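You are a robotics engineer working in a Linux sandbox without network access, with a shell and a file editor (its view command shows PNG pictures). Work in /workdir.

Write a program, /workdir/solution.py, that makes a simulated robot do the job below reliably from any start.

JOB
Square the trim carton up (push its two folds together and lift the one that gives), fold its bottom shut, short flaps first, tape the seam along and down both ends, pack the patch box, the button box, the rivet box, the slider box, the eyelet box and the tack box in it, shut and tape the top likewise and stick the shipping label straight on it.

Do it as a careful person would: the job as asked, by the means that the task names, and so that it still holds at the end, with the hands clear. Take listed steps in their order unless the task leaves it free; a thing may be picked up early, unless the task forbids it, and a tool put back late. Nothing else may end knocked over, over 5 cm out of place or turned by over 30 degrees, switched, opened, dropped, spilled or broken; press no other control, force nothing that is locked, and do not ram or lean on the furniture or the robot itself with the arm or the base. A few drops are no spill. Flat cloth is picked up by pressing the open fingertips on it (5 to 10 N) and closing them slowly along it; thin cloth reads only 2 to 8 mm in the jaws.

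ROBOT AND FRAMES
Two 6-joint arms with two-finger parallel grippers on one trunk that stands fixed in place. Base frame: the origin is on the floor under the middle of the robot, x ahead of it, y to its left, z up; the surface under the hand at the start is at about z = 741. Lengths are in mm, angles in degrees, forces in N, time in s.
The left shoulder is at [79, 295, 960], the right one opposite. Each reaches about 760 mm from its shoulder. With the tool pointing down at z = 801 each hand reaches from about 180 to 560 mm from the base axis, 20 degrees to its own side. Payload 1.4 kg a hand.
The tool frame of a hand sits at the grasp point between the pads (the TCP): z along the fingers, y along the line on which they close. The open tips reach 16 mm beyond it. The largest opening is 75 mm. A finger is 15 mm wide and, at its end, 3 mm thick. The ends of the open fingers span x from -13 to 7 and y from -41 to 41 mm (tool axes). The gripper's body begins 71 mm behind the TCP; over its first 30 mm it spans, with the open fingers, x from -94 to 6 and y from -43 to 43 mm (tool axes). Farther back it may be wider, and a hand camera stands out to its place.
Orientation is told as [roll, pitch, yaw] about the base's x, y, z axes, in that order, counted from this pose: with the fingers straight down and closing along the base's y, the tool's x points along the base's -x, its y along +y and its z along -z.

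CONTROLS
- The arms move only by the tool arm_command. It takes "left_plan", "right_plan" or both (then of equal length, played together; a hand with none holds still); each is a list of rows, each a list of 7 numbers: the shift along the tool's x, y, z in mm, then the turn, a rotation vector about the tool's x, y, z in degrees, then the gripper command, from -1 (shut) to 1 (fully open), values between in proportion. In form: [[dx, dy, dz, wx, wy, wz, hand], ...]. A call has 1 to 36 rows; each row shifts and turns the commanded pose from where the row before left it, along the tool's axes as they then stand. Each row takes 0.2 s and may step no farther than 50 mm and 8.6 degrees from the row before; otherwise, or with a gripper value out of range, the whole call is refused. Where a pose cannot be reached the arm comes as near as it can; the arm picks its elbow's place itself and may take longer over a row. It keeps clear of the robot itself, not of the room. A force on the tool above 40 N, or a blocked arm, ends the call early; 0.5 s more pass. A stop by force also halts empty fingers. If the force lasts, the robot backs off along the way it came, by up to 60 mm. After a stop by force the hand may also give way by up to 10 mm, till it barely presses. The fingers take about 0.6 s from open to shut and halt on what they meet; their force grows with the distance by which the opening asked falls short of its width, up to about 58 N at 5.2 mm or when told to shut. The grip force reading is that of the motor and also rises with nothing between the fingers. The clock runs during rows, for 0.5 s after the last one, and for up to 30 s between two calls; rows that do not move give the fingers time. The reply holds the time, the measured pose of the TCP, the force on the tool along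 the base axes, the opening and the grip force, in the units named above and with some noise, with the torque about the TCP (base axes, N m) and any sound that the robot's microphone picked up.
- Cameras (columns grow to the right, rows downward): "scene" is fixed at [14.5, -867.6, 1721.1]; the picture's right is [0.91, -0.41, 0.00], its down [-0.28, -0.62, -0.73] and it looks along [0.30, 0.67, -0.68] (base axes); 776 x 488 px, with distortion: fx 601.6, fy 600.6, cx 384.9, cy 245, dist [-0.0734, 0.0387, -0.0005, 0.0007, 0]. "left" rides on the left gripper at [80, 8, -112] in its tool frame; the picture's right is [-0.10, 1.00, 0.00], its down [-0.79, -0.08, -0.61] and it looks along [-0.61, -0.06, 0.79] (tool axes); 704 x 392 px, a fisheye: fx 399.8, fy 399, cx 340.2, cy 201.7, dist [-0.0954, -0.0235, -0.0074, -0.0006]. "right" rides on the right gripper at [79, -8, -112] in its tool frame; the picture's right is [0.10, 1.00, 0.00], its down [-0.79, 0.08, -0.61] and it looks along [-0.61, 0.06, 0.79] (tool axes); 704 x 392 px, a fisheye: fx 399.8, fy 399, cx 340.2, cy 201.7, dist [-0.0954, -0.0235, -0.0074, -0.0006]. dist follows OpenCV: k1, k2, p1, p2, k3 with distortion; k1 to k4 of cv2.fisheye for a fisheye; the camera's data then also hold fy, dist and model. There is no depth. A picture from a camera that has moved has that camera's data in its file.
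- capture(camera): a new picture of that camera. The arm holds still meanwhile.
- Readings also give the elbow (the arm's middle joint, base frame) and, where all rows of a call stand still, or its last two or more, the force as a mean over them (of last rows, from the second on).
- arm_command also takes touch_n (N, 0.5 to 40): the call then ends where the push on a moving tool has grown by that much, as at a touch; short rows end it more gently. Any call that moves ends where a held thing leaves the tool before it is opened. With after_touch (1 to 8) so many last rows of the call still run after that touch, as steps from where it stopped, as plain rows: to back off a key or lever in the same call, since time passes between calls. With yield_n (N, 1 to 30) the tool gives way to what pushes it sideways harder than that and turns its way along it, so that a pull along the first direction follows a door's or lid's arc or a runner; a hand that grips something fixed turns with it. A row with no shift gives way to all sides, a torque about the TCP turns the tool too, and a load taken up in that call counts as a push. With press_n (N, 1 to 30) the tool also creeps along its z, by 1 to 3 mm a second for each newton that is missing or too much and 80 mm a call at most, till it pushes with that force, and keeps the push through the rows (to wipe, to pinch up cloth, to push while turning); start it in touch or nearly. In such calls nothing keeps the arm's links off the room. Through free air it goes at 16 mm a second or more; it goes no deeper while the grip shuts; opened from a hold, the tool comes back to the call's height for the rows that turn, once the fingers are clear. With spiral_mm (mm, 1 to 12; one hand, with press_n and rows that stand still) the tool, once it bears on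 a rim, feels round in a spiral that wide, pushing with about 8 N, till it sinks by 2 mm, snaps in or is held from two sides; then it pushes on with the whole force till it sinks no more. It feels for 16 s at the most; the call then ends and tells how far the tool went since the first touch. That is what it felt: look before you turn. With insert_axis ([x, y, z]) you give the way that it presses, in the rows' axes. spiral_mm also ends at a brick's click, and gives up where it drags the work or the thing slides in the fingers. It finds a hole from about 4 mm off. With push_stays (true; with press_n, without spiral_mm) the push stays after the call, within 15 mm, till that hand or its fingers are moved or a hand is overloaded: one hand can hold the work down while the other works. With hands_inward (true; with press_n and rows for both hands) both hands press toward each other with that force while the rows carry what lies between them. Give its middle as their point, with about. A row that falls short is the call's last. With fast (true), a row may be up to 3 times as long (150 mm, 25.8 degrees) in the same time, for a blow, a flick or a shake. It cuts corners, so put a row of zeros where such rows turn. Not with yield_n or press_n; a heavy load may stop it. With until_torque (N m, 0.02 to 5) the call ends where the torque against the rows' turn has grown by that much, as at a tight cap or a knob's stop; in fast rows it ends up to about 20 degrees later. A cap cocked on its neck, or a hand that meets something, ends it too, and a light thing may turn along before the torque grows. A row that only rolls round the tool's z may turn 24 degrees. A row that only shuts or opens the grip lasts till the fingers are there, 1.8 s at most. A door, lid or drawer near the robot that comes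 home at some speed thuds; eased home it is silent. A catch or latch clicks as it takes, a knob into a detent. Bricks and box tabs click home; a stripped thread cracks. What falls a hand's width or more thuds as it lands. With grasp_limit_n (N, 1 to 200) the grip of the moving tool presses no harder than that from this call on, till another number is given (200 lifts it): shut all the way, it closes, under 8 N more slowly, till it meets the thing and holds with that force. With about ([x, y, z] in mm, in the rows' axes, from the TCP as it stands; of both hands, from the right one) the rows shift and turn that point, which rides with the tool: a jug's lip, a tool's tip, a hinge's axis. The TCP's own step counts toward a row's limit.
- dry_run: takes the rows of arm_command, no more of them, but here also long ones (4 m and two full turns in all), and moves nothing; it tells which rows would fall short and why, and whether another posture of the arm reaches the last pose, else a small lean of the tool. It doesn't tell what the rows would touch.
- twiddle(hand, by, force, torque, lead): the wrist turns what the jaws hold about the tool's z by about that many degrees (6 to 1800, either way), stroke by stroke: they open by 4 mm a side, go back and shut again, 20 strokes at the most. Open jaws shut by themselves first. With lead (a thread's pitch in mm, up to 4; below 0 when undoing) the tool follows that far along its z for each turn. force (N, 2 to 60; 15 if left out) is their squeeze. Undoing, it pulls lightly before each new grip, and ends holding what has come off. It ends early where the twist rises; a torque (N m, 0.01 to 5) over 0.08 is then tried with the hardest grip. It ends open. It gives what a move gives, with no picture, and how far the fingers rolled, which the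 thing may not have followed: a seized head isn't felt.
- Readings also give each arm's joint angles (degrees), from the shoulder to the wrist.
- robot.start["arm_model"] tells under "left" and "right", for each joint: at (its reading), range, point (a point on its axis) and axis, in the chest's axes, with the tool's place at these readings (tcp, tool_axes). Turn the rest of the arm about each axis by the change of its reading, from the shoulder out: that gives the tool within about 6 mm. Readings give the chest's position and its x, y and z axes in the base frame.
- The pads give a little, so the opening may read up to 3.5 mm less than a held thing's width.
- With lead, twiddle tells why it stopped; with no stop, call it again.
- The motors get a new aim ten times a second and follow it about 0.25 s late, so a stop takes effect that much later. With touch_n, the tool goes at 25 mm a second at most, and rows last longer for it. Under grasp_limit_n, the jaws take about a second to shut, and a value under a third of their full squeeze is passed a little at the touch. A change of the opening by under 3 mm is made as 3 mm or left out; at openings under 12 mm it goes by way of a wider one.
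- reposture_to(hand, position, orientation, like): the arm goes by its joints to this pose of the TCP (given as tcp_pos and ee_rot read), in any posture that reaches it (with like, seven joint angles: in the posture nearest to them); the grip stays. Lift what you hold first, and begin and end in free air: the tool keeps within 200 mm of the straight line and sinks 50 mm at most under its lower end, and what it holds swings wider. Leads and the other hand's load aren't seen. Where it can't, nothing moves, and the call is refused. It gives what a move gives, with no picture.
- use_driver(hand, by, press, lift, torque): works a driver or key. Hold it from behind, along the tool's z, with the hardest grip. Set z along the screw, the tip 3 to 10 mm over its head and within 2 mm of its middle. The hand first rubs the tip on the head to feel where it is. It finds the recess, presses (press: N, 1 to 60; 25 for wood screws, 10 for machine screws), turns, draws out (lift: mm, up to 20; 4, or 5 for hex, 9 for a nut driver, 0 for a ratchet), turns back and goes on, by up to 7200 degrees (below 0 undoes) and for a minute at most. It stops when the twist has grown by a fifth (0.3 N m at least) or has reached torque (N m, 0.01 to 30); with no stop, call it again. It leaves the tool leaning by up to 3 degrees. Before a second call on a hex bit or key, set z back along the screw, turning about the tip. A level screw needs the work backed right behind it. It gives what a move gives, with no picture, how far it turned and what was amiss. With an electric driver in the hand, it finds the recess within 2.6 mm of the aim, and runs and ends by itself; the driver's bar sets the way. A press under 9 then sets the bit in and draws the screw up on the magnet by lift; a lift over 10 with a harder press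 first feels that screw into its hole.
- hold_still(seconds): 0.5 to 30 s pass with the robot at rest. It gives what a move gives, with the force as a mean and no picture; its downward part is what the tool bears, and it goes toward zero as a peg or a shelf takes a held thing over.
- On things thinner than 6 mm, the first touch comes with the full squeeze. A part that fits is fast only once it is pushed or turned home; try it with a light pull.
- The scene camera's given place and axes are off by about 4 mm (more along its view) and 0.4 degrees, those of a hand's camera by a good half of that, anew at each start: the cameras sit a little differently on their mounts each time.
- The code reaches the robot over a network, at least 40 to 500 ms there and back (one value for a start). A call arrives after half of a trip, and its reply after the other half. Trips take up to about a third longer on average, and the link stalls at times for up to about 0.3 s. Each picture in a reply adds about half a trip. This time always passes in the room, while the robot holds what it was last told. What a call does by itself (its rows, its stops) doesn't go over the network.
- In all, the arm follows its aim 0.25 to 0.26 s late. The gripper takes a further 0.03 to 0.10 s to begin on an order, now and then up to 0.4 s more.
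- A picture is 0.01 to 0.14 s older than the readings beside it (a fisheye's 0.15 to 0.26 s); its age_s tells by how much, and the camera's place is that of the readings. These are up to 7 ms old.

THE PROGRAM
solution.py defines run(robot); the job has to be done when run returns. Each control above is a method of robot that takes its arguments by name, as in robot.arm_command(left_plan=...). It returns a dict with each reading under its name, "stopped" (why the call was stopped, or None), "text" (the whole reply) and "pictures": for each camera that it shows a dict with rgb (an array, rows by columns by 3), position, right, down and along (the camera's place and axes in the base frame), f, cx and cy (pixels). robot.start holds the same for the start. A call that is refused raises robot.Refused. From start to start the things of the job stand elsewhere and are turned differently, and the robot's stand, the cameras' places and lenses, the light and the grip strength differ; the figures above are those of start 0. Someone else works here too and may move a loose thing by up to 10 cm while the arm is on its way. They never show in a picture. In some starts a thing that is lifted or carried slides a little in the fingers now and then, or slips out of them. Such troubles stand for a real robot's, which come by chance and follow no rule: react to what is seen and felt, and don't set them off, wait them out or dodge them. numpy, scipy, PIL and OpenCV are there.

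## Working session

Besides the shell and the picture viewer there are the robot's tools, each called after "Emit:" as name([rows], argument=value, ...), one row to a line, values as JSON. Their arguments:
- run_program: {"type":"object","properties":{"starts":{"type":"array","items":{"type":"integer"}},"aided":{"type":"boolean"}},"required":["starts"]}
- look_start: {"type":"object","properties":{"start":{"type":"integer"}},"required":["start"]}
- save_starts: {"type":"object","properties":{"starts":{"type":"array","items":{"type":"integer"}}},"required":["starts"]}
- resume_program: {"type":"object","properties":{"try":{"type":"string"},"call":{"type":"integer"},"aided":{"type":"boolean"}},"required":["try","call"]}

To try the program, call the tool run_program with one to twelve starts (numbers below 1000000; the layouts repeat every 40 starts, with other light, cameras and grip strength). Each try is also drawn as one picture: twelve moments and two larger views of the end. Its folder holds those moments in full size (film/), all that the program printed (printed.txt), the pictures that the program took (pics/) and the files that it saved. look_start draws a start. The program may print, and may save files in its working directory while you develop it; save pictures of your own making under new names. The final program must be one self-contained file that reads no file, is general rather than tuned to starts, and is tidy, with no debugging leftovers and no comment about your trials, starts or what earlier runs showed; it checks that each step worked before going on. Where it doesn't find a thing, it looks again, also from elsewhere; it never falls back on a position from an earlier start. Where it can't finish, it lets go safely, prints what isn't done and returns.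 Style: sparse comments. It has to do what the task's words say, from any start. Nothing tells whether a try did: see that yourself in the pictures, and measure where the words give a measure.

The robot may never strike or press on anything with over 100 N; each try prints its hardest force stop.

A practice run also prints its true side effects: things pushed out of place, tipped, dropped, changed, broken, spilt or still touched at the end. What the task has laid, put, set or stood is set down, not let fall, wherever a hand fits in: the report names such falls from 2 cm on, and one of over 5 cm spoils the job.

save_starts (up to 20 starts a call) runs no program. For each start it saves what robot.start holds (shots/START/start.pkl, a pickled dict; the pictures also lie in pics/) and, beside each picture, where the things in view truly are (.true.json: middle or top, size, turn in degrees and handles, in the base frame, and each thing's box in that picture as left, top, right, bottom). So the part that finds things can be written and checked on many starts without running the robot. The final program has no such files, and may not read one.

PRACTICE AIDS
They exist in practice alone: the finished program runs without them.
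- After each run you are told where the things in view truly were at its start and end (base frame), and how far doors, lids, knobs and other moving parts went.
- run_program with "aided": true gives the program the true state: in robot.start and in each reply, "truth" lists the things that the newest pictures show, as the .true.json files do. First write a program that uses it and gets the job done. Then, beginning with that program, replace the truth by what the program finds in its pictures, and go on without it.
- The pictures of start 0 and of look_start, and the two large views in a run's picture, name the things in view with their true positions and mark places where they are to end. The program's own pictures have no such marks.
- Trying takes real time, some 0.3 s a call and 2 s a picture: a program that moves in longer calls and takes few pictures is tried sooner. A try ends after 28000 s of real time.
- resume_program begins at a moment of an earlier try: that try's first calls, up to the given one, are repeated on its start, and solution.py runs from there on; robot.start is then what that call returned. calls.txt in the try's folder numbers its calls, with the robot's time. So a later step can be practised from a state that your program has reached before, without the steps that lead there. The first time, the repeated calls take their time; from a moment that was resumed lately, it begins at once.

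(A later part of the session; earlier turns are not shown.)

```bash
cd /workdir && cat > tmp/tl.py <<'E'
exec(open('/workdir/tmp/lib.py').read())
rows=[]
for f in sorted(glob.glob('/workdir/runs/%s_start*/see_*_end.pkl'%sys.argv[1])):
    k,vs,(C,sg)=load(f); v=vs[0]; out=C.seam*sg; D=np.arange(10,75)
    pts=np.array([[C.top()+out*(LONG+BOARD)-EZ*d+C.across*a for a in (-42,-12,-5,5,12,42)] for d in D])
    rich=hsv(v.sample(pts,blur(v.rgb,1.))*v.gain)[1]; on=np.median(rich[:,1:-1],1)-rich[:,[0,-1]].min(1)>0.17
    L=next((d for d,o in zip(D,on) if not o and d>26),99)
    t=open(f.split('see_')[0]+'log.txt').read(); m=[x for x in re.finditer(r'#(\d+) roll \(134, -\d\d, 42, -4, -1\) at \S+,(-?\d+) ' if sg>0 else r'#(\d+) roll \(-136, -49, -3, 5\) at \S+,(-?\d+) ',t) if int(x[1])<v.n]
    rows.append((sg,C.centre[2]>850,L,int(m[-1][2]) if m else 0,name(f)))
for sg in (1,-1):
    for b in (True,False):
        print('near' if sg>0 else 'far','bottom' if b else 'top',' '.join('%d(%d)'%(r[2],r[3]) for r in sorted(rows) if r[0]==sg and r[1]==b))
E
python3 tmp/tl.py '1[01]*'
```

```text
near bottom 38(-59) 38(-51) 39(-58) 39(-48) 39(-47) 59(-56) 59(-52) 59(-50) 59(-49) 60(-56) 60(-56) 60(-49) 60(-48) 61(-59) 61(-57) 61(-55) 61(-52) 61(-52) 61(-52) 61(-48) 61(-47) 62(-55) 62(-55) 62(-54) 62(-54) 62(-54) 62(-54) 62(-52) 62(-51) 62(-50) 99(-51) 99(-47)
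near top 61(-54) 99(-57) 99(-56) 99(-55) 99(-55) 99(-55) 99(-55) 99(-54) 99(-54) 99(-54) 99(-54) 99(-54) 99(-53) 99(-53) 99(-53) 99(-53) 99(-53) 99(-52) 99(-52) 99(-52) 99(-52) 99(-51) 99(-51) 99(-51) 99(-51) 99(-50)
far bottom 67(-52) 68(-51) 73(-53) 74(-51)
far top 99(-52) 99(-51) 99(-51) 99(-51) 99(-51) 99(-50) 99(-50) 99(-50) 99(-50) 99(-50) 99(-50) 99(-50) 99(-50) 99(-50) 99(-50) 99(-50) 99(-50) 99(-50) 99(-49) 99(-49) 99(-49) 99(-49) 99(-49) 99(-48) 99(-48) 99(-48)
```

```bash
cd /workdir && python3 - <<'E'
exec(open('tmp/ed.py').read())
sub('src/e_grips.py','''        """A push on the near end is aimed at the left fingertips, or it would swing the carton about them."""
        seam, aside = self.carton.seam, self.carton.across * 0.3 * min(push, 0)
''','''        seam = self.carton.seam
''')
sub('src/e_grips.py','''G), seam * push + aside + EZ * lift, self.roller)''','''G), self.thrust(push) + EZ * lift, self.roller)''')
sub('src/e_grips.py','''    def beside(self, force, off=0):
        pose, tip = fingertip_on_flap(self.carton, 0, 90, 34, 35, 0, 30, off)
        return self.arms.bend("left", pose, -EZ * force, tip)
''','''    def thrust(self, push):
        """A push on the near end is aimed at the left fingertips, which take it up; else it would swing the carton about them."""
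        return self.carton.seam * push + self.carton.across * 0.38 * min(push, 0)

    def beside(self, force, off=0, push=0):
        pose, tip = fingertip_on_flap(self.carton, 0, 90, 34, 35, 0, 30, off)
        return self.arms.bend("left", pose, -EZ * force - 0.6 * self.thrust(push), tip)
''')
sub('src/e_grips.py','''            with suppress(HeldBack):
                self.arms.go(right=self.gun(*row), step=8)
''','''            brace = {"left": self.beside(16, 0, *row[3:4])} if row[0] > LONG + 10 else {}
            with suppress(HeldBack):
                self.arms.go(right=self.gun(*row), step=8, **brace)
''')
E
NOMOCK=1 python3 mk.py t4.py 116_start39 s6
```

```text
resume 116_start39 283
```

Emit:
resume_program(try="116_start39", call=283, aided=true)

```text
start 39: the program ran to its end; ended at 779 s after 60 calls; force stops 0; side effects: none; picture: runs/119_start39/film.png
truly, at the start (base frame, mm): trim carton middle [255.0, -91.0, 743.0], turned -88.0 degrees; patch box middle [512.0, 267.0, 758.0], turned 82.0 degrees; trim carton inside top [210.0, -92.0, 829.0], turned -88.0 degrees; button box middle [392.0, 184.0, 757.0], turned 165.0 degrees; rivet box middle [283.0, 253.0, 755.0], turned -18.0 degrees; slider box middle [418.0, 277.0, 755.0], turned 45.0 degrees; eyelet box middle [535.0, 26.0, 754.0], turned -47.0 degrees; tack box middle [497.0, 112.0, 754.0], turned -152.0 degrees; shipping label middle [517.0, -452.0, 815.0], turned -97.0 degrees; trim carton front top flap middle [349.0, -88.0, 743.0], turned to 0.0 degrees (shut 90.0, open 0.0); trim carton left wall middle [254.0, -56.0, 750.0], turned to 2.0 degrees (shut 90.0, open 0.0); trim carton left top flap middle [344.0, -53.0, 750.0], turned to 0.0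 degrees (shut 90.0, open 0.0); trim carton back wall middle [259.0, -261.0, 753.0], turned to 178.0 degrees (shut 90.0, open 0.0); trim carton back top flap middle [353.0, -258.0, 753.0], turned to 0.0 degrees (shut 90.0, open 0.0); trim carton front bottom flap middle [161.0, -93.0, 743.0], turned to 0.0 degrees (shut 90.0, open 0.0); trim carton left bottom flap middle [164.0, -58.0, 750.0], turned to 0.0 degrees (shut 90.0, open 0.0)
truly, at the end (base frame, mm): trim carton middle [357.0, -118.0, 877.0], turned -37.0 degrees; patch box middle [491.0, 301.0, 758.0], turned 90.0 degrees; trim carton inside top [408.0, -49.0, 922.0], turned -37.0 degrees; button box middle [330.0, 419.0, 757.0], turned -105.0 degrees; rivet box middle [430.0, 380.0, 755.0], turned -14.0 degrees; slider box middle [348.0, 333.0, 755.0], turned 49.0 degrees; eyelet box middle [408.0, 300.0, 754.0], turned 1.0 degrees; tack box middle [533.0, 383.0, 754.0], turned 91.0 degrees; shipping label middle [517.0, -452.0, 815.0], turned -97.0 degrees; trim carton front bottom flap middle [382.0, -83.0, 928.0], turned to 90.4 degrees (shut 90.0, open 0.0); trim carton left bottom flap middle [347.0, -4.0, 920.0], turned to 95.8 degrees (shut 90.0, open 0.0); trim carton left wall middle [314.0, 23.0, 877.0], turned to 87.7 degrees (shut 90.0, open 0.0); trim carton back bottom flap middle [440.0, -18.0, 928.0], turned to 90.5 degrees (shut 90.0, open 0.0); trim carton right bottom flap middle [475.0, -97.0, 918.0], turned to 98.4 degrees (shut 90.0, open 0.0); trim carton back wall middle [466.0, 17.0, 877.0], turned to 92.3 degrees (shut 90.0, open 0.0); trim carton front top flap middle [357.0, -117.0, 784.0], turned to 1.5 degrees (shut 90.0, open 0.0)
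truly, parts that move: trim carton front top flap turns from 90 (shut) to 0 (open) degrees: 0 at the start, 0 to 2.4 on the way, 1.5 at the end; trim carton left wall turns from 90 (shut) to 0 (open) degrees: 2 at the start, 2 to 87.7 on the way, 87.7 at the end; trim carton left top flap turns from 90 (shut) to 0 (open) degrees: 0 at the start, 0 to 1.2 on the way, 1.2 at the end; trim carton back wall turns from 90 (shut) to 0 (open) degrees: 178 at the start, 92.3 to 178 on the way, 92.3 at the end; trim carton back top flap turns from 90 (shut) to 0 (open) degrees: 0 at the start, 0 to 0.6 on the way, 0.6 at the end; trim carton front bottom flap turns from 90 (shut) to 0 (open) degrees: 0 at the start, 0 to 90.5 on the way, 90.4 at the end; trim carton left bottom flap turns from 90 (shut) to 0 (open) degrees: 0 at the start, 0 to 97.6 on the way, 95.8 at the end; trim carton right bottom flap turns from 90 (shut) to 0 (open) degrees: 98.5 at the start, 98.4 to 98.5 on the way, 98.4 at the end
```

```bash
cd /workdir && d=$(ls -d runs/*_start39 | tail -1); grep -E "roll \(1[3-7][0-9], -|KEY|SHORT|bare|watch|==|TROUBLE|roller" $d/log.txt | cut -c1-100; cat stubs.py | head -60; cat allmock.sh report.sh
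```

```text
#296 roller 0,0,7 sup 96
#318 roll (136, -4, 51) at 137,-7,6 F 0,1,0 w 21.9 lean 50
#319 roll (136, -22, 52) at 141,-6,-16 F 0,1,0 w 21.9 lean 50
#320 roll (134, -22, 52, -2) at 140,-5,-19 F -1,1,1 w 21.9 lean 50
#321 roll (134, -24, 52, -5, -1) at 142,-4,-23 F -3,1,0 w 21.9 lean 50
#322 roll (134, -35, 51, -6, -2) at 143,1,-36 F -4,0,-1 w 21.9 lean 50
#323 roll (134, -46, 47, -6, -2) at 143,1,-47 F -5,0,-1 w 21.9 lean 46
  KEY #324 heard snap
#324 roll (134, -46, 42, -4, -1) at 143,1,-47 F -3,0,-1 w 21.9 lean 41
#325 roll (134, -46, 38) at 142,2,-48 F 0,1,0 w 21.9 lean 37
#326 roll (155, -46, 38) at 156,2,-43 F 0,1,0 w 21.9 lean 37
#327 roll (170, -36, 38) at 170,1,-33 F 0,1,0 w 21.9 lean 37
#340 watch C 411,-52,878 yaw 53 up 0,0,100 sh 87 fl 90,103,90,102|0,0,0,0 e 0,-2,0 -0.2 sh -0 fl 0,7
#343 bare 0.0 sup 36,37,36,37
== 7 tape the bottom: call 343, t=779 (real 194)

def _lay(views):
    return int(np.argmin(np.linalg.norm(V(*LAYOUT["label"]) - seen(views)["shipping label"]["centre"][:2], axis=1)))
def _table(self, views):
    k = _lay(views); self.left, self.right, self.near = LAYOUT["edge"][k], LAYOUT["edge"][k] - 1340, LAYOUT["near"][k]
Table.__init__ = _table
def find_leaflet(views):
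    k = _lay(views); slope, half = turn(EY, -56.5), V(155, 211, 0)
    y, yaw = LAYOUT["leaf"].get(k, (LAYOUT["edge"][k] - 600, 0)); slope = rz(yaw) @ slope
    return block(V(LAYOUT["foot"][k], y, TABLE) + slope @ V(half[0], 0, -70), half + V(10, 4, 73), slope)
def white_balance(views): return np.ones(3)
def fit_errors(kin, views): return {s: np.zeros(15) for s in SIDES}
def fit_carton(views, guess, loose=(), wide=False): return 0.3, level(guess)
def find_flat_carton(views):
    t = seen(views).get("trim carton") or {"centre": [415, -97, 743], "yaw": -113}; R = lying(t["yaw"] + 90)
    return Carton((0, 0, 0), R, 2).rested(V(*t["centre"]) - R[:, 0] * SHORT, R)
def find_label(views, table):
    t = seen(views)["shipping label"]; return V(*t["centre"]), rz(wrap(t["yaw"] + 90, 180) + 180)
def fit_label(view, guess, feeder=False): return guess
def find_gun(views, table):
    T = seen(views); t = T.get("red tape gun")
    if t is None: t = {"yaw": -5, "handles": [[T["shipping label"]["centre"][0] * 0.6 + 70, max(-670, T["shipping label"]["centre"][1] - 200), 769]]}
    G = rz(t["yaw"]); return V(*t["handles"][0]) + G @ V(65, 0, 0), G
def fit_gun(view, guess): return guess
def fit_roller(view, guess, across): return guess - across * 20
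def find_box(views, name, table, others, boxes, tipped):
    t = seen(views)[name]; return box_at((0, 0, BOXES[name] / 2), t["centre"][:2], t["yaw"])
def fit_box(view, name, guess, share=0): return guess
def in_carton(*a): return True
def showing(*a): return []
def bare_end(*a): return False
#!/bin/bash
# allmock.sh "starts"
for s in $1; do echo $s; done | xargs -P 2 -I{} sh -c 'V=1 DRY=1 S={} OMP_NUM_THREADS=1 OPENBLAS_NUM_THREADS=1 python3 mk.py t1.py > tmp/mock_{}.txt 2>&1'
#!/bin/bash
for s in $1; do f=tmp/mock_$s.txt; echo "-- $s: $(grep -E 'mock ok|Failed|Error' $f | tail -1 | sed 's/, [0-9]* s.*//') $(grep -E ', in [a-z_]+$' $f | sed 's/.*in //' | tail -n +4 | tr '\n' '>') sh$(grep -c ' shift ' $f) $(grep 'flat carton' $f | tail -1 | sed 's/.*to //') $(grep '^!' $f | sed -E 's/[^ ]*(load-carton|arm-carton7|cam-carton5)[^ ]*//g' | grep -E "=(-[0-9]+|[0-${2:-3}])( |$)" | grep -v -E "${3:-zzz}" | head -3 | cut -c2-50 | tr '\n' ' ')"; done
```

```bash
cd /workdir && ./allmock.sh "1 8 22 14" && ./report.sh "1 8 22 14" | cut -c1-170; for s in 1 8 22 14; do grep -c "drag 0.1" tmp/mock_$s.txt; done; NOMOCK=1 python3 mk.py t1.py; df -h /workdir | tail -1
```

```text
-- 1: mock ok  sh5 370,-110,747 0 room 22,0 
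-- 8: mock ok  sh4 340,-110,747 0 room 22,-12 
-- 22: mock ok  sh3 370,-20,747 0 room 17,-36 
-- 14: mock ok  sh5 340,-110,747 0 room 22,-12 
1
1
1
1
/dev/vda        252G   16G   66G  19% /
```

Emit:
run_program(starts=[70,71,72,73,74,75,76,77,78,79], aided=true)

```text
start 70: the program ran to its end; ended at 1651 s after 743 calls; force stops 0; side effects: none; picture: runs/120_start70/film.png
truly, at the start (base frame, mm): trim carton middle [416.0, -107.0, 743.0], turned -70.0 degrees; patch box middle [690.0, -46.0, 758.0], turned -79.0 degrees; trim carton inside top [374.0, -122.0, 829.0], turned -70.0 degrees; button box middle [390.0, 143.0, 757.0], turned -90.0 degrees; rivet box middle [477.0, 295.0, 755.0], turned 166.0 degrees; slider box middle [369.0, 308.0, 755.0], turned -66.0 degrees; eyelet box middle [656.0, 125.0, 754.0], turned 133.0 degrees; tack box middle [568.0, 176.0, 754.0], turned 164.0 degrees; shipping label middle [685.0, -409.0, 815.0], turned -102.0 degrees; trim carton left bottom flap middle [319.0, -104.0, 750.0], turned to 0.0 degrees (shut 90.0, open 0.0); trim carton front bottom flap middle [328.0, -138.0, 743.0], turned to 0.0 degrees (shut 90.0, open 0.0); trim carton left wall middle [404.0, -74.0, 750.0], turned to 2.0 degrees (shut 90.0, open 0.0); trim carton left top flap middle [489.0, -43.0, 750.0], turned to 0.0 degrees (shut 90.0, open 0.0); trim carton front top flap middle [504.0, -75.0, 743.0], turned to 0.0 degrees (shut 90.0, open 0.0); trim carton back bottom flap middle [385.0, -298.0, 753.0], turned to 0.0 degrees (shut 90.0, open 0.0); trim carton back wall middle [473.0, -267.0, 753.0], turned to 178.0 degrees (shut 90.0, open 0.0)
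truly, at the end (base frame, mm): trim carton middle [506.0, -17.0, 793.0], turned -104.0 degrees; shipping label middle [373.0, 15.0, 846.0], turned -15.0 degrees; trim carton right top flap middle [401.0, -76.0, 835.0], turned to 96.2 degrees (shut 90.0, open 0.0); trim carton back top flap middle [378.0, 7.0, 844.0], turned to 90.3 degrees (shut 90.0, open 0.0); trim carton left top flap middle [441.0, 76.0, 835.0], turned to 96.7 degrees (shut 90.0, open 0.0); trim carton right wall middle [392.0, -118.0, 793.0], turned to 87.7 degrees (shut 90.0, open 0.0); trim carton back wall middle [336.0, 17.0, 793.0], turned to 92.3 degrees (shut 90.0, open 0.0); trim carton front top flap middle [464.0, -7.0, 844.0], turned to 90.3 degrees (shut 90.0, open 0.0); trim carton left wall middle [450.0, 118.0, 793.0], turned to 87.7 degrees (shut 90.0, open 0.0); trim carton left bottom flap middle [441.0, 76.0, 749.0], turned to 93.1 degrees (shut 90.0, open 0.0); trim carton front bottom flap middle [464.0, -7.0, 743.0], turned to 90.0 degrees (shut 90.0, open 0.0)
truly, parts that move: trim carton left bottom flap turns from 90 (shut) to 0 (open) degrees: 0 at the start, 0 to 164.1 on the way, 93.1 at the end; trim carton front bottom flap turns from 90 (shut) to 0 (open) degrees: 0 at the start, -2.9 to 90.5 on the way, 90 at the end; trim carton left wall turns from 90 (shut) to 0 (open) degrees: 2 at the start, 2 to 135 on the way, 87.7 at the end; trim carton left top flap turns from 90 (shut) to 0 (open) degrees: 0 at the start, 0 to 163.9 on the way, 96.7 at the end; trim carton front top flap turns from 90 (shut) to 0 (open) degrees: 0 at the start, -0.3 to 90.4 on the way, 90.3 at the end; trim carton back bottom flap turns from 90 (shut) to 0 (open) degrees: 0 at the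 start, -4.6 to 90.5 on the way, 90 at the end; trim carton back wall turns from 90 (shut) to 0 (open) degrees: 178 at the start, 45 to 178 on the way, 92.3 at the end; trim carton back top flap turns from 90 (shut) to 0 (open) degrees: 0 at the start, -0.9 to 90.5 on the way, 90.3 at the end

start 71: the program ran to its end; ended at 1520 s after 741 calls; force stops 0; side effects: none; picture: runs/120_start71/film.png
truly, at the start (base frame, mm): trim carton middle [521.0, -119.0, 743.0], turned -94.0 degrees; patch box middle [496.0, 110.0, 758.0], turned 171.0 degrees; trim carton inside top [477.0, -116.0, 829.0], turned -94.0 degrees; button box middle [629.0, 94.0, 757.0], turned 53.0 degrees; rivet box middle [365.0, 122.0, 755.0], turned -84.0 degrees; slider box middle [581.0, 261.0, 755.0], turned -51.0 degrees; eyelet box middle [724.0, 194.0, 754.0], turned -103.0 degrees; tack box middle [465.0, 274.0, 754.0], turned -113.0 degrees; shipping label middle [550.0, -509.0, 815.0], turned -86.0 degrees; trim carton left bottom flap middle [434.0, -78.0, 750.0], turned to 0.0 degrees (shut 90.0, open 0.0); trim carton front bottom flap middle [427.0, -113.0, 743.0], turned to 0.0 degrees (shut 90.0, open 0.0); trim carton back bottom flap middle [416.0, -282.0, 753.0], turned to 0.0 degrees (shut 90.0, open 0.0); trim carton left wall middle [523.0, -84.0, 750.0], turned to 2.0 degrees (shut 90.0, open 0.0); trim carton right bottom flap middle [417.0, -318.0, 746.0], turned to -0.0 degrees (shut 90.0, open 0.0); folded small jeans middle [403.0, 778.0, 779.0], turned -179.0 degrees; trim carton back wall middle [509.0, -289.0, 753.0], turned to 178.0 degrees (shut 90.0, open 0.0)
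truly, at the end (base frame, mm): trim carton middle [503.0, -19.0, 793.0], turned -105.0 degrees; shipping label middle [371.0, 10.0, 846.0], turned -15.0 degrees; trim carton right top flap middle [396.0, -75.0, 836.0], turned to 95.6 degrees (shut 90.0, open 0.0); trim carton back top flap middle [375.0, 8.0, 844.0], turned to 90.3 degrees (shut 90.0, open 0.0); trim carton right wall middle [386.0, -117.0, 793.0], turned to 87.7 degrees (shut 90.0, open 0.0); trim carton left top flap middle [440.0, 76.0, 836.0], turned to 95.0 degrees (shut 90.0, open 0.0); trim carton back wall middle [333.0, 20.0, 793.0], turned to 92.3 degrees (shut 90.0, open 0.0); trim carton front top flap middle [461.0, -8.0, 844.0], turned to 90.3 degrees (shut 90.0, open 0.0); trim carton left wall middle [450.0, 118.0, 793.0], turned to 87.7 degrees (shut 90.0, open 0.0); trim carton front bottom flap middle [461.0, -8.0, 743.0], turned to 90.0 degrees (shut 90.0, open 0.0)
truly, parts that move: trim carton left bottom flap turns from 90 (shut) to 0 (open) degrees: 0 at the start, 0 to 170.3 on the way, 95.8 at the end; trim carton front bottom flap turns from 90 (shut) to 0 (open) degrees: 0 at the start, -1 to 90.5 on the way, 90 at the end; trim carton back bottom flap turns from 90 (shut) to 0 (open) degrees: 0 at the start, 0 to 90.5 on the way, 90 at the end; trim carton left wall turns from 90 (shut) to 0 (open) degrees: 2 at the start, 2 to 135 on the way, 87.7 at the end; trim carton right bottom flap turns from 90 (shut) to 0 (open) degrees: -0 at the start, -0 to 160 on the way, 93.6 at the end; trim carton back wall turns from 90 (shut) to 0 (open) degrees: 178 at the start, 45 to 178 on the way, 92.3 at the end; trim carton left top flap turns from 90 (shut) to 0 (open) degrees: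 0 at the start, 0 to 162.3 on the way, 95 at the end; trim carton front top flap turns from 90 (shut) to 0 (open) degrees: 0 at the start, 0 to 90.4 on the way, 90.3 at the end

start 72: the program ran to its end; ended at 1367 s after 713 calls; force stops 0; side effects: none; picture: runs/120_start72/film.png
truly, at the start (base frame, mm): trim carton middle [375.0, -25.0, 743.0], turned -90.0 degrees; patch box middle [381.0, 275.0, 758.0], turned -178.0 degrees; trim carton inside top [330.0, -25.0, 829.0], turned -90.0 degrees; button box middle [265.0, 204.0, 757.0], turned -118.0 degrees; rivet box middle [404.0, 197.0, 755.0], turned 41.0 degrees; slider box middle [231.0, 306.0, 755.0], turned 162.0 degrees; eyelet box middle [576.0, -22.0, 755.0], turned 44.0 degrees; tack box middle [578.0, 303.0, 754.0], turned -145.0 degrees; shipping label middle [450.0, -415.0, 815.0], turned -90.0 degrees; trim carton left wall middle [375.0, 10.0, 750.0], turned to 2.0 degrees (shut 90.0, open 0.0); trim carton front bottom flap middle [281.0, -25.0, 743.0], turned to 0.0 degrees (shut 90.0, open 0.0); trim carton left bottom flap middle [285.0, 10.0, 750.0], turned to 0.0 degrees (shut 90.0, open 0.0); trim carton left top flap middle [465.0, 10.0, 750.0], turned to 0.0 degrees (shut 90.0, open 0.0); trim carton back bottom flap middle [281.0, -195.0, 753.0], turned to 0.0 degrees (shut 90.0, open 0.0); trim carton back wall middle [375.0, -195.0, 753.0], turned to 178.0 degrees (shut 90.0, open 0.0); trim carton right bottom flap middle [285.0, -230.0, 746.0], turned to -0.0 degrees (shut 90.0, open 0.0)
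truly, at the end (base frame, mm): trim carton middle [503.0, -17.0, 793.0], turned -105.0 degrees; shipping label middle [374.0, 16.0, 846.0], turned -15.0 degrees; trim carton right top flap middle [396.0, -74.0, 836.0], turned to 95.9 degrees (shut 90.0, open 0.0); trim carton back top flap middle [375.0, 10.0, 844.0], turned to 90.3 degrees (shut 90.0, open 0.0); trim carton left top flap middle [439.0, 78.0, 838.0], turned to 93.5 degrees (shut 90.0, open 0.0); trim carton right wall middle [387.0, -116.0, 793.0], turned to 87.7 degrees (shut 90.0, open 0.0); trim carton back wall middle [333.0, 21.0, 793.0], turned to 92.3 degrees (shut 90.0, open 0.0); trim carton left wall middle [448.0, 120.0, 793.0], turned to 87.7 degrees (shut 90.0, open 0.0); trim carton front top flap middle [461.0, -6.0, 844.0], turned to 90.2 degrees (shut 90.0, open 0.0); trim carton front bottom flap middle [461.0, -6.0, 743.0], turned to 90.0 degrees (shut 90.0, open 0.0)
truly, parts that move: trim carton left wall turns from 90 (shut) to 0 (open) degrees: 2 at the start, 2 to 135 on the way, 87.7 at the end; trim carton front bottom flap turns from 90 (shut) to 0 (open) degrees: 0 at the start, -1.4 to 90.5 on the way, 90 at the end; trim carton left bottom flap turns from 90 (shut) to 0 (open) degrees: 0 at the start, 0 to 171.3 on the way, 95.8 at the end; trim carton left top flap turns from 90 (shut) to 0 (open) degrees: 0 at the start, 0 to 161.1 on the way, 93.5 at the end; trim carton back bottom flap turns from 90 (shut) to 0 (open) degrees: 0 at the start, 0 to 90.5 on the way, 90 at the end; trim carton back wall turns from 90 (shut) to 0 (open) degrees: 178 at the start, 45 to 178 on the way, 92.3 at the end; trim carton right bottom flap turns from 90 (shut) to 0 (open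) degrees: -0 at the start, -0 to 159.6 on the way, 91.6 at the end; trim carton front top flap turns from 90 (shut) to 0 (open) degrees: 0 at the start, 0 to 90.4 on the way, 90.2 at the end

start 73: the program ran to its end; ended at 1723 s after 755 calls; force stops 0; side effects: none; picture: runs/120_start73/film.png
truly, at the start (base frame, mm): trim carton middle [436.0, -9.0, 743.0], turned -73.0 degrees; patch box middle [569.0, 208.0, 758.0], turned -76.0 degrees; trim carton inside top [393.0, -22.0, 829.0], turned -73.0 degrees; button box middle [620.0, 35.0, 758.0], turned -133.0 degrees; rivet box middle [321.0, 338.0, 755.0], turned -98.0 degrees; slider box middle [543.0, 321.0, 755.0], turned 146.0 degrees; eyelet box middle [404.0, 272.0, 754.0], turned -120.0 degrees; tack box middle [482.0, 438.0, 754.0], turned -26.0 degrees; shipping label middle [503.0, -351.0, 815.0], turned -94.0 degrees; red tape gun middle [398.0, -525.0, 769.0], turned 3.0 degrees; trim carton right bottom flap middle [408.0, -232.0, 746.0], turned to -0.0 degrees (shut 90.0, open 0.0); trim carton back bottom flap middle [394.0, -199.0, 753.0], turned to 0.0 degrees (shut 90.0, open 0.0); trim carton left wall middle [426.0, 24.0, 750.0], turned to 2.0 degrees (shut 90.0, open 0.0); label feeder middle [564.0, -355.0, 777.0], turned -94.0 degrees; trim carton left top flap middle [512.0, 50.0, 750.0], turned to 0.0 degrees (shut 90.0, open 0.0); trim carton left bottom flap middle [339.0, -1.0, 750.0], turned to 0.0 degrees (shut 90.0, open 0.0)
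truly, at the end (base frame, mm): trim carton middle [504.0, -16.0, 793.0], turned -104.0 degrees; shipping label middle [377.0, 15.0, 846.0], turned -15.0 degrees; trim carton right top flap middle [398.0, -74.0, 835.0], turned to 96.3 degrees (shut 90.0, open 0.0); trim carton back top flap middle [376.0, 9.0, 844.0], turned to 90.3 degrees (shut 90.0, open 0.0); trim carton left top flap middle [440.0, 78.0, 836.0], turned to 95.4 degrees (shut 90.0, open 0.0); trim carton right wall middle [389.0, -116.0, 793.0], turned to 87.7 degrees (shut 90.0, open 0.0); trim carton back wall middle [334.0, 20.0, 793.0], turned to 92.3 degrees (shut 90.0, open 0.0); trim carton front top flap middle [462.0, -6.0, 844.0], turned to 90.3 degrees (shut 90.0, open 0.0); trim carton left wall middle [448.0, 120.0, 793.0], turned to 87.7 degrees (shut 90.0, open 0.0)
truly, parts that move: trim carton right bottom flap turns from 90 (shut) to 0 (open) degrees: -0 at the start, -0 to 159 on the way, 92.1 at the end; trim carton back bottom flap turns from 90 (shut) to 0 (open) degrees: 0 at the start, 0 to 90.4 on the way, 90 at the end; trim carton left wall turns from 90 (shut) to 0 (open) degrees: 2 at the start, 2 to 135 on the way, 87.7 at the end; trim carton left top flap turns from 90 (shut) to 0 (open) degrees: 0 at the start, 0 to 161.3 on the way, 95.4 at the end; trim carton left bottom flap turns from 90 (shut) to 0 (open) degrees: 0 at the start, 0 to 164.2 on the way, 93.2 at the end; trim carton front bottom flap turns from 90 (shut) to 0 (open) degrees: 0 at the start, -1.2 to 90.5 on the way, 90 at the end; trim carton back wall turns from 90 (shut) to 0 (open) degrees: 178 at the start, 45 to 178 on the way, 92.3 at the end; trim carton front top flap turns from 90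 (shut) to 0 (open) degrees: 0 at the start, 0 to 90.4 on the way, 90.3 at the end

start 74: the program ran to its end; ended at 1411 s after 737 calls; force stops 0; side effects: none; picture: runs/120_start74/film.png
truly, at the start (base frame, mm): trim carton middle [425.0, -125.0, 743.0], turned -90.0 degrees; patch box middle [643.0, 181.0, 758.0], turned -51.0 degrees; trim carton inside top [380.0, -125.0, 829.0], turned -90.0 degrees; button box middle [348.0, 89.0, 757.0], turned -173.0 degrees; rivet box middle [287.0, 221.0, 755.0], turned -8.0 degrees; slider box middle [387.0, 197.0, 755.0], turned 31.0 degrees; eyelet box middle [253.0, 76.0, 754.0], turned 121.0 degrees; tack box middle [586.0, 73.0, 754.0], turned -84.0 degrees; shipping label middle [500.0, -515.0, 815.0], turned -90.0 degrees; trim carton left bottom flap middle [335.0, -90.0, 750.0], turned to 0.0 degrees (shut 90.0, open 0.0); trim carton front bottom flap middle [331.0, -125.0, 743.0], turned to 0.0 degrees (shut 90.0, open 0.0); trim carton left wall middle [425.0, -90.0, 750.0], turned to 2.0 degrees (shut 90.0, open 0.0); trim carton back bottom flap middle [331.0, -295.0, 753.0], turned to 0.0 degrees (shut 90.0, open 0.0); trim carton back wall middle [425.0, -295.0, 753.0], turned to 178.0 degrees (shut 90.0, open 0.0); trim carton right bottom flap middle [335.0, -330.0, 746.0], turned to -0.0 degrees (shut 90.0, open 0.0); trim carton left top flap middle [515.0, -90.0, 750.0], turned to 0.0 degrees (shut 90.0, open 0.0)
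truly, at the end (base frame, mm): trim carton middle [506.0, -19.0, 793.0], turned -105.0 degrees; shipping label middle [378.0, 13.0, 846.0], turned -16.0 degrees; trim carton right top flap middle [399.0, -74.0, 835.0], turned to 96.9 degrees (shut 90.0, open 0.0); trim carton back top flap middle [379.0, 10.0, 844.0], turned to 90.4 degrees (shut 90.0, open 0.0); trim carton left top flap middle [444.0, 77.0, 837.0], turned to 94.2 degrees (shut 90.0, open 0.0); trim carton right wall middle [389.0, -116.0, 793.0], turned to 87.7 degrees (shut 90.0, open 0.0); trim carton back wall middle [337.0, 22.0, 793.0], turned to 92.3 degrees (shut 90.0, open 0.0); trim carton front top flap middle [465.0, -7.0, 844.0], turned to 90.3 degrees (shut 90.0, open 0.0); trim carton left wall middle [454.0, 119.0, 793.0], turned to 87.7 degrees (shut 90.0, open 0.0); trim carton front bottom flap middle [465.0, -7.0, 743.0], turned to 90.0 degrees (shut 90.0, open 0.0)
truly, parts that move: trim carton left bottom flap turns from 90 (shut) to 0 (open) degrees: 0 at the start, 0 to 163.5 on the way, 91.5 at the end; trim carton front bottom flap turns from 90 (shut) to 0 (open) degrees: 0 at the start, -0.9 to 90.4 on the way, 90 at the end; trim carton left wall turns from 90 (shut) to 0 (open) degrees: 2 at the start, 2 to 135 on the way, 87.7 at the end; trim carton back bottom flap turns from 90 (shut) to 0 (open) degrees: 0 at the start, -2.1 to 90.5 on the way, 90 at the end; trim carton back wall turns from 90 (shut) to 0 (open) degrees: 178 at the start, 45 to 178 on the way, 92.3 at the end; trim carton right bottom flap turns from 90 (shut) to 0 (open) degrees: -0 at the start, -0 to 161.9 on the way, 94.6 at the end; trim carton left top flap turns from 90 (shut) to 0 (open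) degrees: 0 at the start, 0 to 162.7 on the way, 94.2 at the end; trim carton front top flap turns from 90 (shut) to 0 (open) degrees: 0 at the start, 0 to 90.4 on the way, 90.3 at the end

start 75: the program ran to its end; ended at 1355 s after 733 calls; force stops 0; side effects: none; picture: runs/120_start75/film.png
truly, at the start (base frame, mm): trim carton middle [425.0, -75.0, 743.0], turned -90.0 degrees; patch box middle [529.0, 265.0, 758.0], turned -51.0 degrees; trim carton inside top [380.0, -75.0, 829.0], turned -90.0 degrees; button box middle [396.0, 107.0, 757.0], turned 22.0 degrees; rivet box middle [389.0, 310.0, 755.0], turned -76.0 degrees; slider box middle [291.0, 272.0, 755.0], turned 103.0 degrees; eyelet box middle [393.0, 208.0, 754.0], turned -176.0 degrees; tack box middle [625.0, 289.0, 754.0], turned 76.0 degrees; shipping label middle [500.0, -465.0, 815.0], turned -90.0 degrees; trim carton left bottom flap middle [335.0, -40.0, 750.0], turned to 0.0 degrees (shut 90.0, open 0.0); trim carton front bottom flap middle [331.0, -75.0, 743.0], turned to 0.0 degrees (shut 90.0, open 0.0); trim carton back bottom flap middle [331.0, -245.0, 753.0], turned to 0.0 degrees (shut 90.0, open 0.0); trim carton left wall middle [425.0, -40.0, 750.0], turned to 2.0 degrees (shut 90.0, open 0.0); trim carton right bottom flap middle [335.0, -280.0, 746.0], turned to -0.0 degrees (shut 90.0, open 0.0); trim carton back wall middle [425.0, -245.0, 753.0], turned to 178.0 degrees (shut 90.0, open 0.0); trim carton right wall middle [425.0, -280.0, 746.0], turned to 2.0 degrees (shut 90.0, open 0.0)
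truly, at the end (base frame, mm): trim carton middle [506.0, -18.0, 793.0], turned -104.0 degrees; shipping label middle [375.0, 10.0, 846.0], turned -14.0 degrees; trim carton right top flap middle [400.0, -76.0, 836.0], turned to 95.7 degrees (shut 90.0, open 0.0); trim carton back top flap middle [378.0, 8.0, 844.0], turned to 90.3 degrees (shut 90.0, open 0.0); trim carton left top flap middle [442.0, 76.0, 837.0], turned to 94.1 degrees (shut 90.0, open 0.0); trim carton right wall middle [391.0, -118.0, 793.0], turned to 87.7 degrees (shut 90.0, open 0.0); trim carton back wall middle [336.0, 19.0, 793.0], turned to 92.3 degrees (shut 90.0, open 0.0); trim carton front top flap middle [464.0, -7.0, 844.0], turned to 90.3 degrees (shut 90.0, open 0.0); trim carton left wall middle [451.0, 119.0, 793.0], turned to 87.7 degrees (shut 90.0, open 0.0); trim carton front bottom flap middle [464.0, -7.0, 743.0], turned to 90.0 degrees (shut 90.0, open 0.0)
truly, parts that move: trim carton left bottom flap turns from 90 (shut) to 0 (open) degrees: 0 at the start, 0 to 164.4 on the way, 91.2 at the end; trim carton front bottom flap turns from 90 (shut) to 0 (open) degrees: 0 at the start, -1 to 90.4 on the way, 90 at the end; trim carton back bottom flap turns from 90 (shut) to 0 (open) degrees: 0 at the start, 0 to 90.4 on the way, 90 at the end; trim carton left wall turns from 90 (shut) to 0 (open) degrees: 2 at the start, 2 to 135 on the way, 87.7 at the end; trim carton right bottom flap turns from 90 (shut) to 0 (open) degrees: -0 at the start, -0 to 158.8 on the way, 92.4 at the end; trim carton back wall turns from 90 (shut) to 0 (open) degrees: 178 at the start, 45 to 178 on the way, 92.3 at the end; trim carton right wall turns from 90 (shut) to 0 (open) degrees: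 2 at the start, 2 to 135 on the way, 87.7 at the end; trim carton left top flap turns from 90 (shut) to 0 (open) degrees: 0 at the start, 0 to 163.3 on the way, 94.1 at the end

start 76: the program ran to its end; ended at 1384 s after 739 calls; force stops 0; side effects: none; picture: runs/120_start76/film.png
truly, at the start (base frame, mm): trim carton middle [417.0, -2.0, 743.0], turned -94.0 degrees; patch box middle [571.0, 327.0, 758.0], turned -22.0 degrees; trim carton inside top [373.0, 0.0, 829.0], turned -94.0 degrees; button box middle [335.0, 276.0, 757.0], turned 30.0 degrees; rivet box middle [438.0, 410.0, 755.0], turned -169.0 degrees; slider box middle [428.0, 262.0, 755.0], turned -82.0 degrees; eyelet box middle [672.0, -25.0, 754.0], turned -79.0 degrees; tack box middle [538.0, 243.0, 754.0], turned -81.0 degrees; shipping label middle [578.0, -360.0, 815.0], turned -88.0 degrees; trim carton back bottom flap middle [313.0, -166.0, 753.0], turned to 0.0 degrees (shut 90.0, open 0.0); trim carton front bottom flap middle [324.0, 3.0, 743.0], turned to 0.0 degrees (shut 90.0, open 0.0); trim carton back wall middle [407.0, -172.0, 753.0], turned to 178.0 degrees (shut 90.0, open 0.0); trim carton left bottom flap middle [330.0, 38.0, 750.0], turned to 0.0 degrees (shut 90.0, open 0.0); trim carton left wall middle [419.0, 33.0, 750.0], turned to 2.0 degrees (shut 90.0, open 0.0); trim carton back top flap middle [500.0, -178.0, 753.0], turned to 0.0 degrees (shut 90.0, open 0.0); trim carton front top flap middle [511.0, -8.0, 743.0], turned to 0.0 degrees (shut 90.0, open 0.0)
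truly, at the end (base frame, mm): trim carton middle [506.0, -15.0, 793.0], turned -104.0 degrees; shipping label middle [377.0, 16.0, 846.0], turned -11.0 degrees; trim carton right top flap middle [400.0, -73.0, 836.0], turned to 96.0 degrees (shut 90.0, open 0.0); trim carton back top flap middle [377.0, 10.0, 844.0], turned to 90.3 degrees (shut 90.0, open 0.0); trim carton left top flap middle [441.0, 79.0, 838.0], turned to 92.9 degrees (shut 90.0, open 0.0); trim carton right wall middle [391.0, -115.0, 793.0], turned to 87.7 degrees (shut 90.0, open 0.0); trim carton back wall middle [335.0, 20.0, 793.0], turned to 92.3 degrees (shut 90.0, open 0.0); trim carton left wall middle [449.0, 121.0, 793.0], turned to 87.7 degrees (shut 90.0, open 0.0); trim carton front top flap middle [464.0, -4.0, 844.0], turned to 90.2 degrees (shut 90.0, open 0.0)
truly, parts that move: trim carton back bottom flap turns from 90 (shut) to 0 (open) degrees: 0 at the start, 0 to 90.4 on the way, 90 at the end; trim carton front bottom flap turns from 90 (shut) to 0 (open) degrees: 0 at the start, -0.3 to 90.3 on the way, 90 at the end; trim carton back wall turns from 90 (shut) to 0 (open) degrees: 178 at the start, 45 to 178 on the way, 92.3 at the end; trim carton left bottom flap turns from 90 (shut) to 0 (open) degrees: 0 at the start, 0 to 159.2 on the way, 89.7 at the end; trim carton left wall turns from 90 (shut) to 0 (open) degrees: 2 at the start, 2 to 135 on the way, 87.7 at the end; trim carton back top flap turns from 90 (shut) to 0 (open) degrees: 0 at the start, -0.9 to 90.4 on the way, 90.3 at the end; trim carton front top flap turns from 90 (shut) to 0 (open) degrees: 0 at the start, -0.5 to 90.4 on the way, 90.2 at the end; trim carton left top flap turns from 90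 (shut) to 0 (open) degrees: 0 at the start, 0 to 160.3 on the way, 92.9 at the end

start 77: the program ran to its end; ended at 1476 s after 659 calls; force stops 0; side effects: none; picture: runs/120_start77/film.png
truly, at the start (base frame, mm): trim carton middle [363.0, -5.0, 743.0], turned -92.0 degrees; patch box middle [335.0, 420.0, 758.0], turned -16.0 degrees; trim carton inside top [319.0, -4.0, 829.0], turned -92.0 degrees; button box middle [467.0, 478.0, 757.0], turned 144.0 degrees; rivet box middle [261.0, 312.0, 755.0], turned -133.0 degrees; slider box middle [380.0, 272.0, 755.0], turned 115.0 degrees; eyelet box middle [471.0, 290.0, 754.0], turned 83.0 degrees; tack box middle [259.0, 204.0, 754.0], turned 165.0 degrees; shipping label middle [618.0, -292.0, 815.0], turned -104.0 degrees; trim carton left bottom flap middle [275.0, 32.0, 750.0], turned to 0.0 degrees (shut 90.0, open 0.0); trim carton front bottom flap middle [270.0, -3.0, 743.0], turned to 0.0 degrees (shut 90.0, open 0.0); trim carton left wall middle [364.0, 30.0, 750.0], turned to 2.0 degrees (shut 90.0, open 0.0); trim carton back bottom flap middle [265.0, -172.0, 753.0], turned to 0.0 degrees (shut 90.0, open 0.0); trim carton left top flap middle [454.0, 27.0, 750.0], turned to 0.0 degrees (shut 90.0, open 0.0); trim carton front top flap middle [457.0, -8.0, 743.0], turned to 0.0 degrees (shut 90.0, open 0.0); trim carton back wall middle [358.0, -175.0, 753.0], turned to 178.0 degrees (shut 90.0, open 0.0)
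truly, at the end (base frame, mm): trim carton middle [503.0, -18.0, 793.0], turned -104.0 degrees; shipping label middle [373.0, 11.0, 847.0], turned -14.0 degrees; trim carton right top flap middle [398.0, -77.0, 836.0], turned to 95.2 degrees (shut 90.0, open 0.0); trim carton back top flap middle [375.0, 7.0, 844.0], turned to 90.3 degrees (shut 90.0, open 0.0); trim carton left top flap middle [439.0, 76.0, 836.0], turned to 95.7 degrees (shut 90.0, open 0.0); trim carton right wall middle [389.0, -119.0, 793.0], turned to 87.7 degrees (shut 90.0, open 0.0); trim carton back wall middle [333.0, 17.0, 793.0], turned to 92.3 degrees (shut 90.0, open 0.0); trim carton front top flap middle [461.0, -8.0, 844.0], turned to 90.2 degrees (shut 90.0, open 0.0); trim carton left wall middle [447.0, 118.0, 793.0], turned to 87.7 degrees (shut 90.0, open 0.0)
truly, parts that move: trim carton left bottom flap turns from 90 (shut) to 0 (open) degrees: 0 at the start, 0 to 165.3 on the way, 93.6 at the end; trim carton front bottom flap turns from 90 (shut) to 0 (open) degrees: 0 at the start, -0.9 to 90.5 on the way, 90 at the end; trim carton left wall turns from 90 (shut) to 0 (open) degrees: 2 at the start, 2 to 135 on the way, 87.7 at the end; trim carton back bottom flap turns from 90 (shut) to 0 (open) degrees: 0 at the start, 0 to 90.5 on the way, 90 at the end; trim carton left top flap turns from 90 (shut) to 0 (open) degrees: 0 at the start, 0 to 161.7 on the way, 95.7 at the end; trim carton front top flap turns from 90 (shut) to 0 (open) degrees: 0 at the start, 0 to 90.4 on the way, 90.2 at the end; trim carton back wall turns from 90 (shut) to 0 (open) degrees: 178 at the start, 45 to 178 on the way, 92.3 at the end; trim carton back top flap turns from 90 (shut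) to 0 (open) degrees: 0 at the start, -1.4 to 90.4 on the way, 90.3 at the end

start 78: the program ran to its end; ended at 1362 s after 702 calls; force stops 0; side effects: none; picture: runs/120_start78/film.png
truly, at the start (base frame, mm): trim carton middle [428.0, -52.0, 743.0], turned -85.0 degrees; patch box middle [608.0, 251.0, 758.0], turned 55.0 degrees; trim carton inside top [384.0, -55.0, 829.0], turned -85.0 degrees; button box middle [392.0, 337.0, 757.0], turned 98.0 degrees; rivet box middle [429.0, 249.0, 755.0], turned -20.0 degrees; slider box middle [561.0, 341.0, 755.0], turned 18.0 degrees; eyelet box middle [557.0, 160.0, 754.0], turned -162.0 degrees; tack box middle [330.0, 223.0, 754.0], turned 133.0 degrees; shipping label middle [552.0, -402.0, 815.0], turned -91.0 degrees; trim carton left bottom flap middle [336.0, -24.0, 750.0], turned to 0.0 degrees (shut 90.0, open 0.0); trim carton front bottom flap middle [335.0, -59.0, 743.0], turned to 0.0 degrees (shut 90.0, open 0.0); trim carton back bottom flap middle [348.0, -229.0, 753.0], turned to 0.0 degrees (shut 90.0, open 0.0); trim carton left wall middle [426.0, -17.0, 750.0], turned to 2.0 degrees (shut 90.0, open 0.0); trim carton right bottom flap middle [355.0, -263.0, 746.0], turned to -0.0 degrees (shut 90.0, open 0.0); trim carton back wall middle [442.0, -221.0, 753.0], turned to 178.0 degrees (shut 90.0, open 0.0); trim carton left top flap middle [515.0, -10.0, 750.0], turned to 0.0 degrees (shut 90.0, open 0.0)
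truly, at the end (base frame, mm): trim carton middle [503.0, -16.0, 793.0], turned -104.0 degrees; shipping label middle [369.0, 9.0, 846.0], turned -15.0 degrees; trim carton right top flap middle [397.0, -74.0, 836.0], turned to 95.6 degrees (shut 90.0, open 0.0); trim carton back top flap middle [375.0, 10.0, 844.0], turned to 90.3 degrees (shut 90.0, open 0.0); trim carton left top flap middle [438.0, 78.0, 837.0], turned to 93.7 degrees (shut 90.0, open 0.0); trim carton right wall middle [388.0, -116.0, 793.0], turned to 87.7 degrees (shut 90.0, open 0.0); trim carton back wall middle [333.0, 20.0, 793.0], turned to 92.3 degrees (shut 90.0, open 0.0); trim carton front top flap middle [461.0, -5.0, 844.0], turned to 90.3 degrees (shut 90.0, open 0.0); trim carton left wall middle [447.0, 120.0, 793.0], turned to 87.7 degrees (shut 90.0, open 0.0); trim carton front bottom flap middle [461.0, -5.0, 743.0], turned to 90.0 degrees (shut 90.0, open 0.0)
truly, parts that move: trim carton left bottom flap turns from 90 (shut) to 0 (open) degrees: 0 at the start, 0 to 162.4 on the way, 91.3 at the end; trim carton front bottom flap turns from 90 (shut) to 0 (open) degrees: 0 at the start, -1 to 90.4 on the way, 90 at the end; trim carton back bottom flap turns from 90 (shut) to 0 (open) degrees: 0 at the start, 0 to 90.5 on the way, 90 at the end; trim carton left wall turns from 90 (shut) to 0 (open) degrees: 2 at the start, 2 to 135 on the way, 87.7 at the end; trim carton right bottom flap turns from 90 (shut) to 0 (open) degrees: -0 at the start, -0 to 160.7 on the way, 93.9 at the end; trim carton back wall turns from 90 (shut) to 0 (open) degrees: 178 at the start, 45 to 178 on the way, 92.3 at the end; trim carton left top flap turns from 90 (shut) to 0 (open)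 degrees: 0 at the start, 0 to 160.9 on the way, 93.7 at the end; trim carton front top flap turns from 90 (shut) to 0 (open) degrees: 0 at the start, 0 to 90.4 on the way, 90.3 at the end

start 79: the program ran to its end; ended at 1726 s after 776 calls; force stops 0; side effects: none; picture: runs/120_start79/film.png
truly, at the start (base frame, mm): trim carton middle [255.0, -91.0, 743.0], turned -88.0 degrees; patch box middle [512.0, 267.0, 758.0], turned 82.0 degrees; trim carton inside top [210.0, -92.0, 829.0], turned -88.0 degrees; button box middle [392.0, 184.0, 757.0], turned 165.0 degrees; rivet box middle [283.0, 253.0, 755.0], turned -18.0 degrees; slider box middle [418.0, 277.0, 755.0], turned 45.0 degrees; eyelet box middle [535.0, 26.0, 754.0], turned -47.0 degrees; tack box middle [497.0, 112.0, 754.0], turned -152.0 degrees; shipping label middle [517.0, -452.0, 815.0], turned -97.0 degrees; trim carton left top flap middle [344.0, -53.0, 750.0], turned to 0.0 degrees (shut 90.0, open 0.0); trim carton front top flap middle [349.0, -88.0, 743.0], turned to 0.0 degrees (shut 90.0, open 0.0); trim carton left wall middle [254.0, -56.0, 750.0], turned to 2.0 degrees (shut 90.0, open 0.0); trim carton back top flap middle [353.0, -258.0, 753.0], turned to 0.0 degrees (shut 90.0, open 0.0); trim carton back wall middle [259.0, -261.0, 753.0], turned to 178.0 degrees (shut 90.0, open 0.0); trim carton left bottom flap middle [164.0, -58.0, 750.0], turned to 0.0 degrees (shut 90.0, open 0.0); trim carton front bottom flap middle [161.0, -93.0, 743.0], turned to 0.0 degrees (shut 90.0, open 0.0)
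truly, at the end (base frame, mm): trim carton middle [504.0, -16.0, 793.0], turned -104.0 degrees; shipping label middle [376.0, 13.0, 846.0], turned -15.0 degrees; trim carton right top flap middle [399.0, -75.0, 835.0], turned to 96.4 degrees (shut 90.0, open 0.0); trim carton back top flap middle [376.0, 8.0, 844.0], turned to 90.3 degrees (shut 90.0, open 0.0); trim carton left top flap middle [439.0, 77.0, 836.0], turned to 96.1 degrees (shut 90.0, open 0.0); trim carton right wall middle [390.0, -117.0, 793.0], turned to 87.7 degrees (shut 90.0, open 0.0); trim carton back wall middle [334.0, 18.0, 793.0], turned to 92.3 degrees (shut 90.0, open 0.0); trim carton left wall middle [448.0, 119.0, 793.0], turned to 87.7 degrees (shut 90.0, open 0.0); trim carton front top flap middle [462.0, -6.0, 844.0], turned to 90.3 degrees (shut 90.0, open 0.0); trim carton front bottom flap middle [462.0, -6.0, 743.0], turned to 90.0 degrees (shut 90.0, open 0.0)
truly, parts that move: trim carton left top flap turns from 90 (shut) to 0 (open) degrees: 0 at the start, 0 to 162.9 on the way, 96.1 at the end; trim carton front top flap turns from 90 (shut) to 0 (open) degrees: 0 at the start, 0 to 90.4 on the way, 90.3 at the end; trim carton left wall turns from 90 (shut) to 0 (open) degrees: 2 at the start, 2 to 135 on the way, 87.7 at the end; trim carton back top flap turns from 90 (shut) to 0 (open) degrees: 0 at the start, -0.7 to 90.5 on the way, 90.3 at the end; trim carton back wall turns from 90 (shut) to 0 (open) degrees: 178 at the start, 45 to 178 on the way, 92.3 at the end; trim carton left bottom flap turns from 90 (shut) to 0 (open) degrees: 0 at the start, 0 to 162.5 on the way, 92.3 at the end; trim carton front bottom flap turns from 90 (shut) to 0 (open) degrees: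 0 at the start, -0.8 to 90.4 on the way, 90 at the end; trim carton right top flap turns from 90 (shut) to 0 (open) degrees: -0 at the start, -0 to 158.6 on the way, 96.4 at the end
```

```bash
cd /workdir; r=$(ls runs | tail -1 | cut -d_ -f1); N=10 ./sm.sh $r | grep -v "held thing left the tool"; python3 tmp/tl.py $r; python3 tmp/ty.py $r | head -1
```

```text
-- 120_start70: == 20 press the label down: call 737, t=1636 (real 56)
#94 TROUBLE the patch box lies otherwise than planned for make_room>clear_work_area>shift_one>pick>grasp:2062
#110 nudge left 64,-37,-67 depth 16 from [692.2 -46.3] by 6,-29,0 room 16
-- 120_start71: == 20 press the label down: call 735, t=1508 (real 62)
#448 TROUBLE the eyelet box lies otherwise than planned for pack>free>shift_one>pick>grasp:2062
#453 nudge left 72,-19,-67 depth 4 from [727.  191.8] by -29,6,0 room 21
-- 120_start72: == 20 press the label down: call 707, t=1355 (real 60)
  KEY #586 heard snap, rip
-- 120_start73: == 20 press the label down: call 749, t=1708 (real 60)
#63 TROUBLE the button box lies otherwise than planned for make_room>clear_work_area>shift_one>pick>grasp:2062
-- 120_start74: == 20 press the label down: call 731, t=1400 (real 59)
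#384 TROUBLE the patch box is not where it was pack>pick>grasp>see_box_again>see_box:2026
-- 120_start75: == 20 press the label down: call 727, t=1344 (real 61)
  SHORT #344 left  row 1 (row 1: the arm can't take that pose from this posture; short by 0.0 mm and 4.0 degrees)
#436 TROUBLE a held thing slipped out of the fingers pack>pick>go>play:391
  SHORT #554 left  row 1 (row 1: the arm can't take that pose from this posture; short by 0.0 mm and 3.0 degrees)
-- 120_start76: == 20 press the label down: call 733, t=1372 (real 62)
#52 TROUBLE the slider box is not where it was make_room>clear_work_area>shift_one>pick>grasp>see_box_again>see_box:2026
#106 TROUBLE the eyelet box lies otherwise than planned for make_room>clear_work_area>shift_one>pick>grasp:2062
#111 nudge right 55,15,-82 depth 16 from [675.7 -21.7] by -10,49,0 room 15
-- 120_start77: == 20 press the label down: call 653, t=1461 (real 67)
-- 120_start78: == 20 press the label down: call 696, t=1349 (real 61)
  SHORT #330 left  row 1 (row 1: the arm can't take that pose from this posture; short by 0.0 mm and 3.0 degrees)
-- 120_start79: == 20 press the label down: call 770, t=1712 (real 64)
#83 TROUBLE the tack box is not where it was make_room>clear_work_area>shift_one>pick>grasp>see_box_again>see_box:2026
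#432 TROUBLE a held thing slipped out of the fingers pack>put_in>travel>play:391
near bottom 59(-49) 60(-50) 60(-47) 61(-47) 62(-48) 64(-50) 99(-50) 99(-49) 99(-47) 99(-43)
near top 99(-50) 99(-50) 99(-49) 99(-49) 99(-49) 99(-48) 99(-48) 99(-48) 99(-47) 99(-44)
far bottom 69(-50)
far top 99(-51) 99(-51) 99(-51) 99(-50) 99(-50) 99(-50) 99(-50) 99(-49) 99(-49) 99(-48)
10 [52, 52, 52, 53, 53, 53, 53, 54, 54, 54]
```

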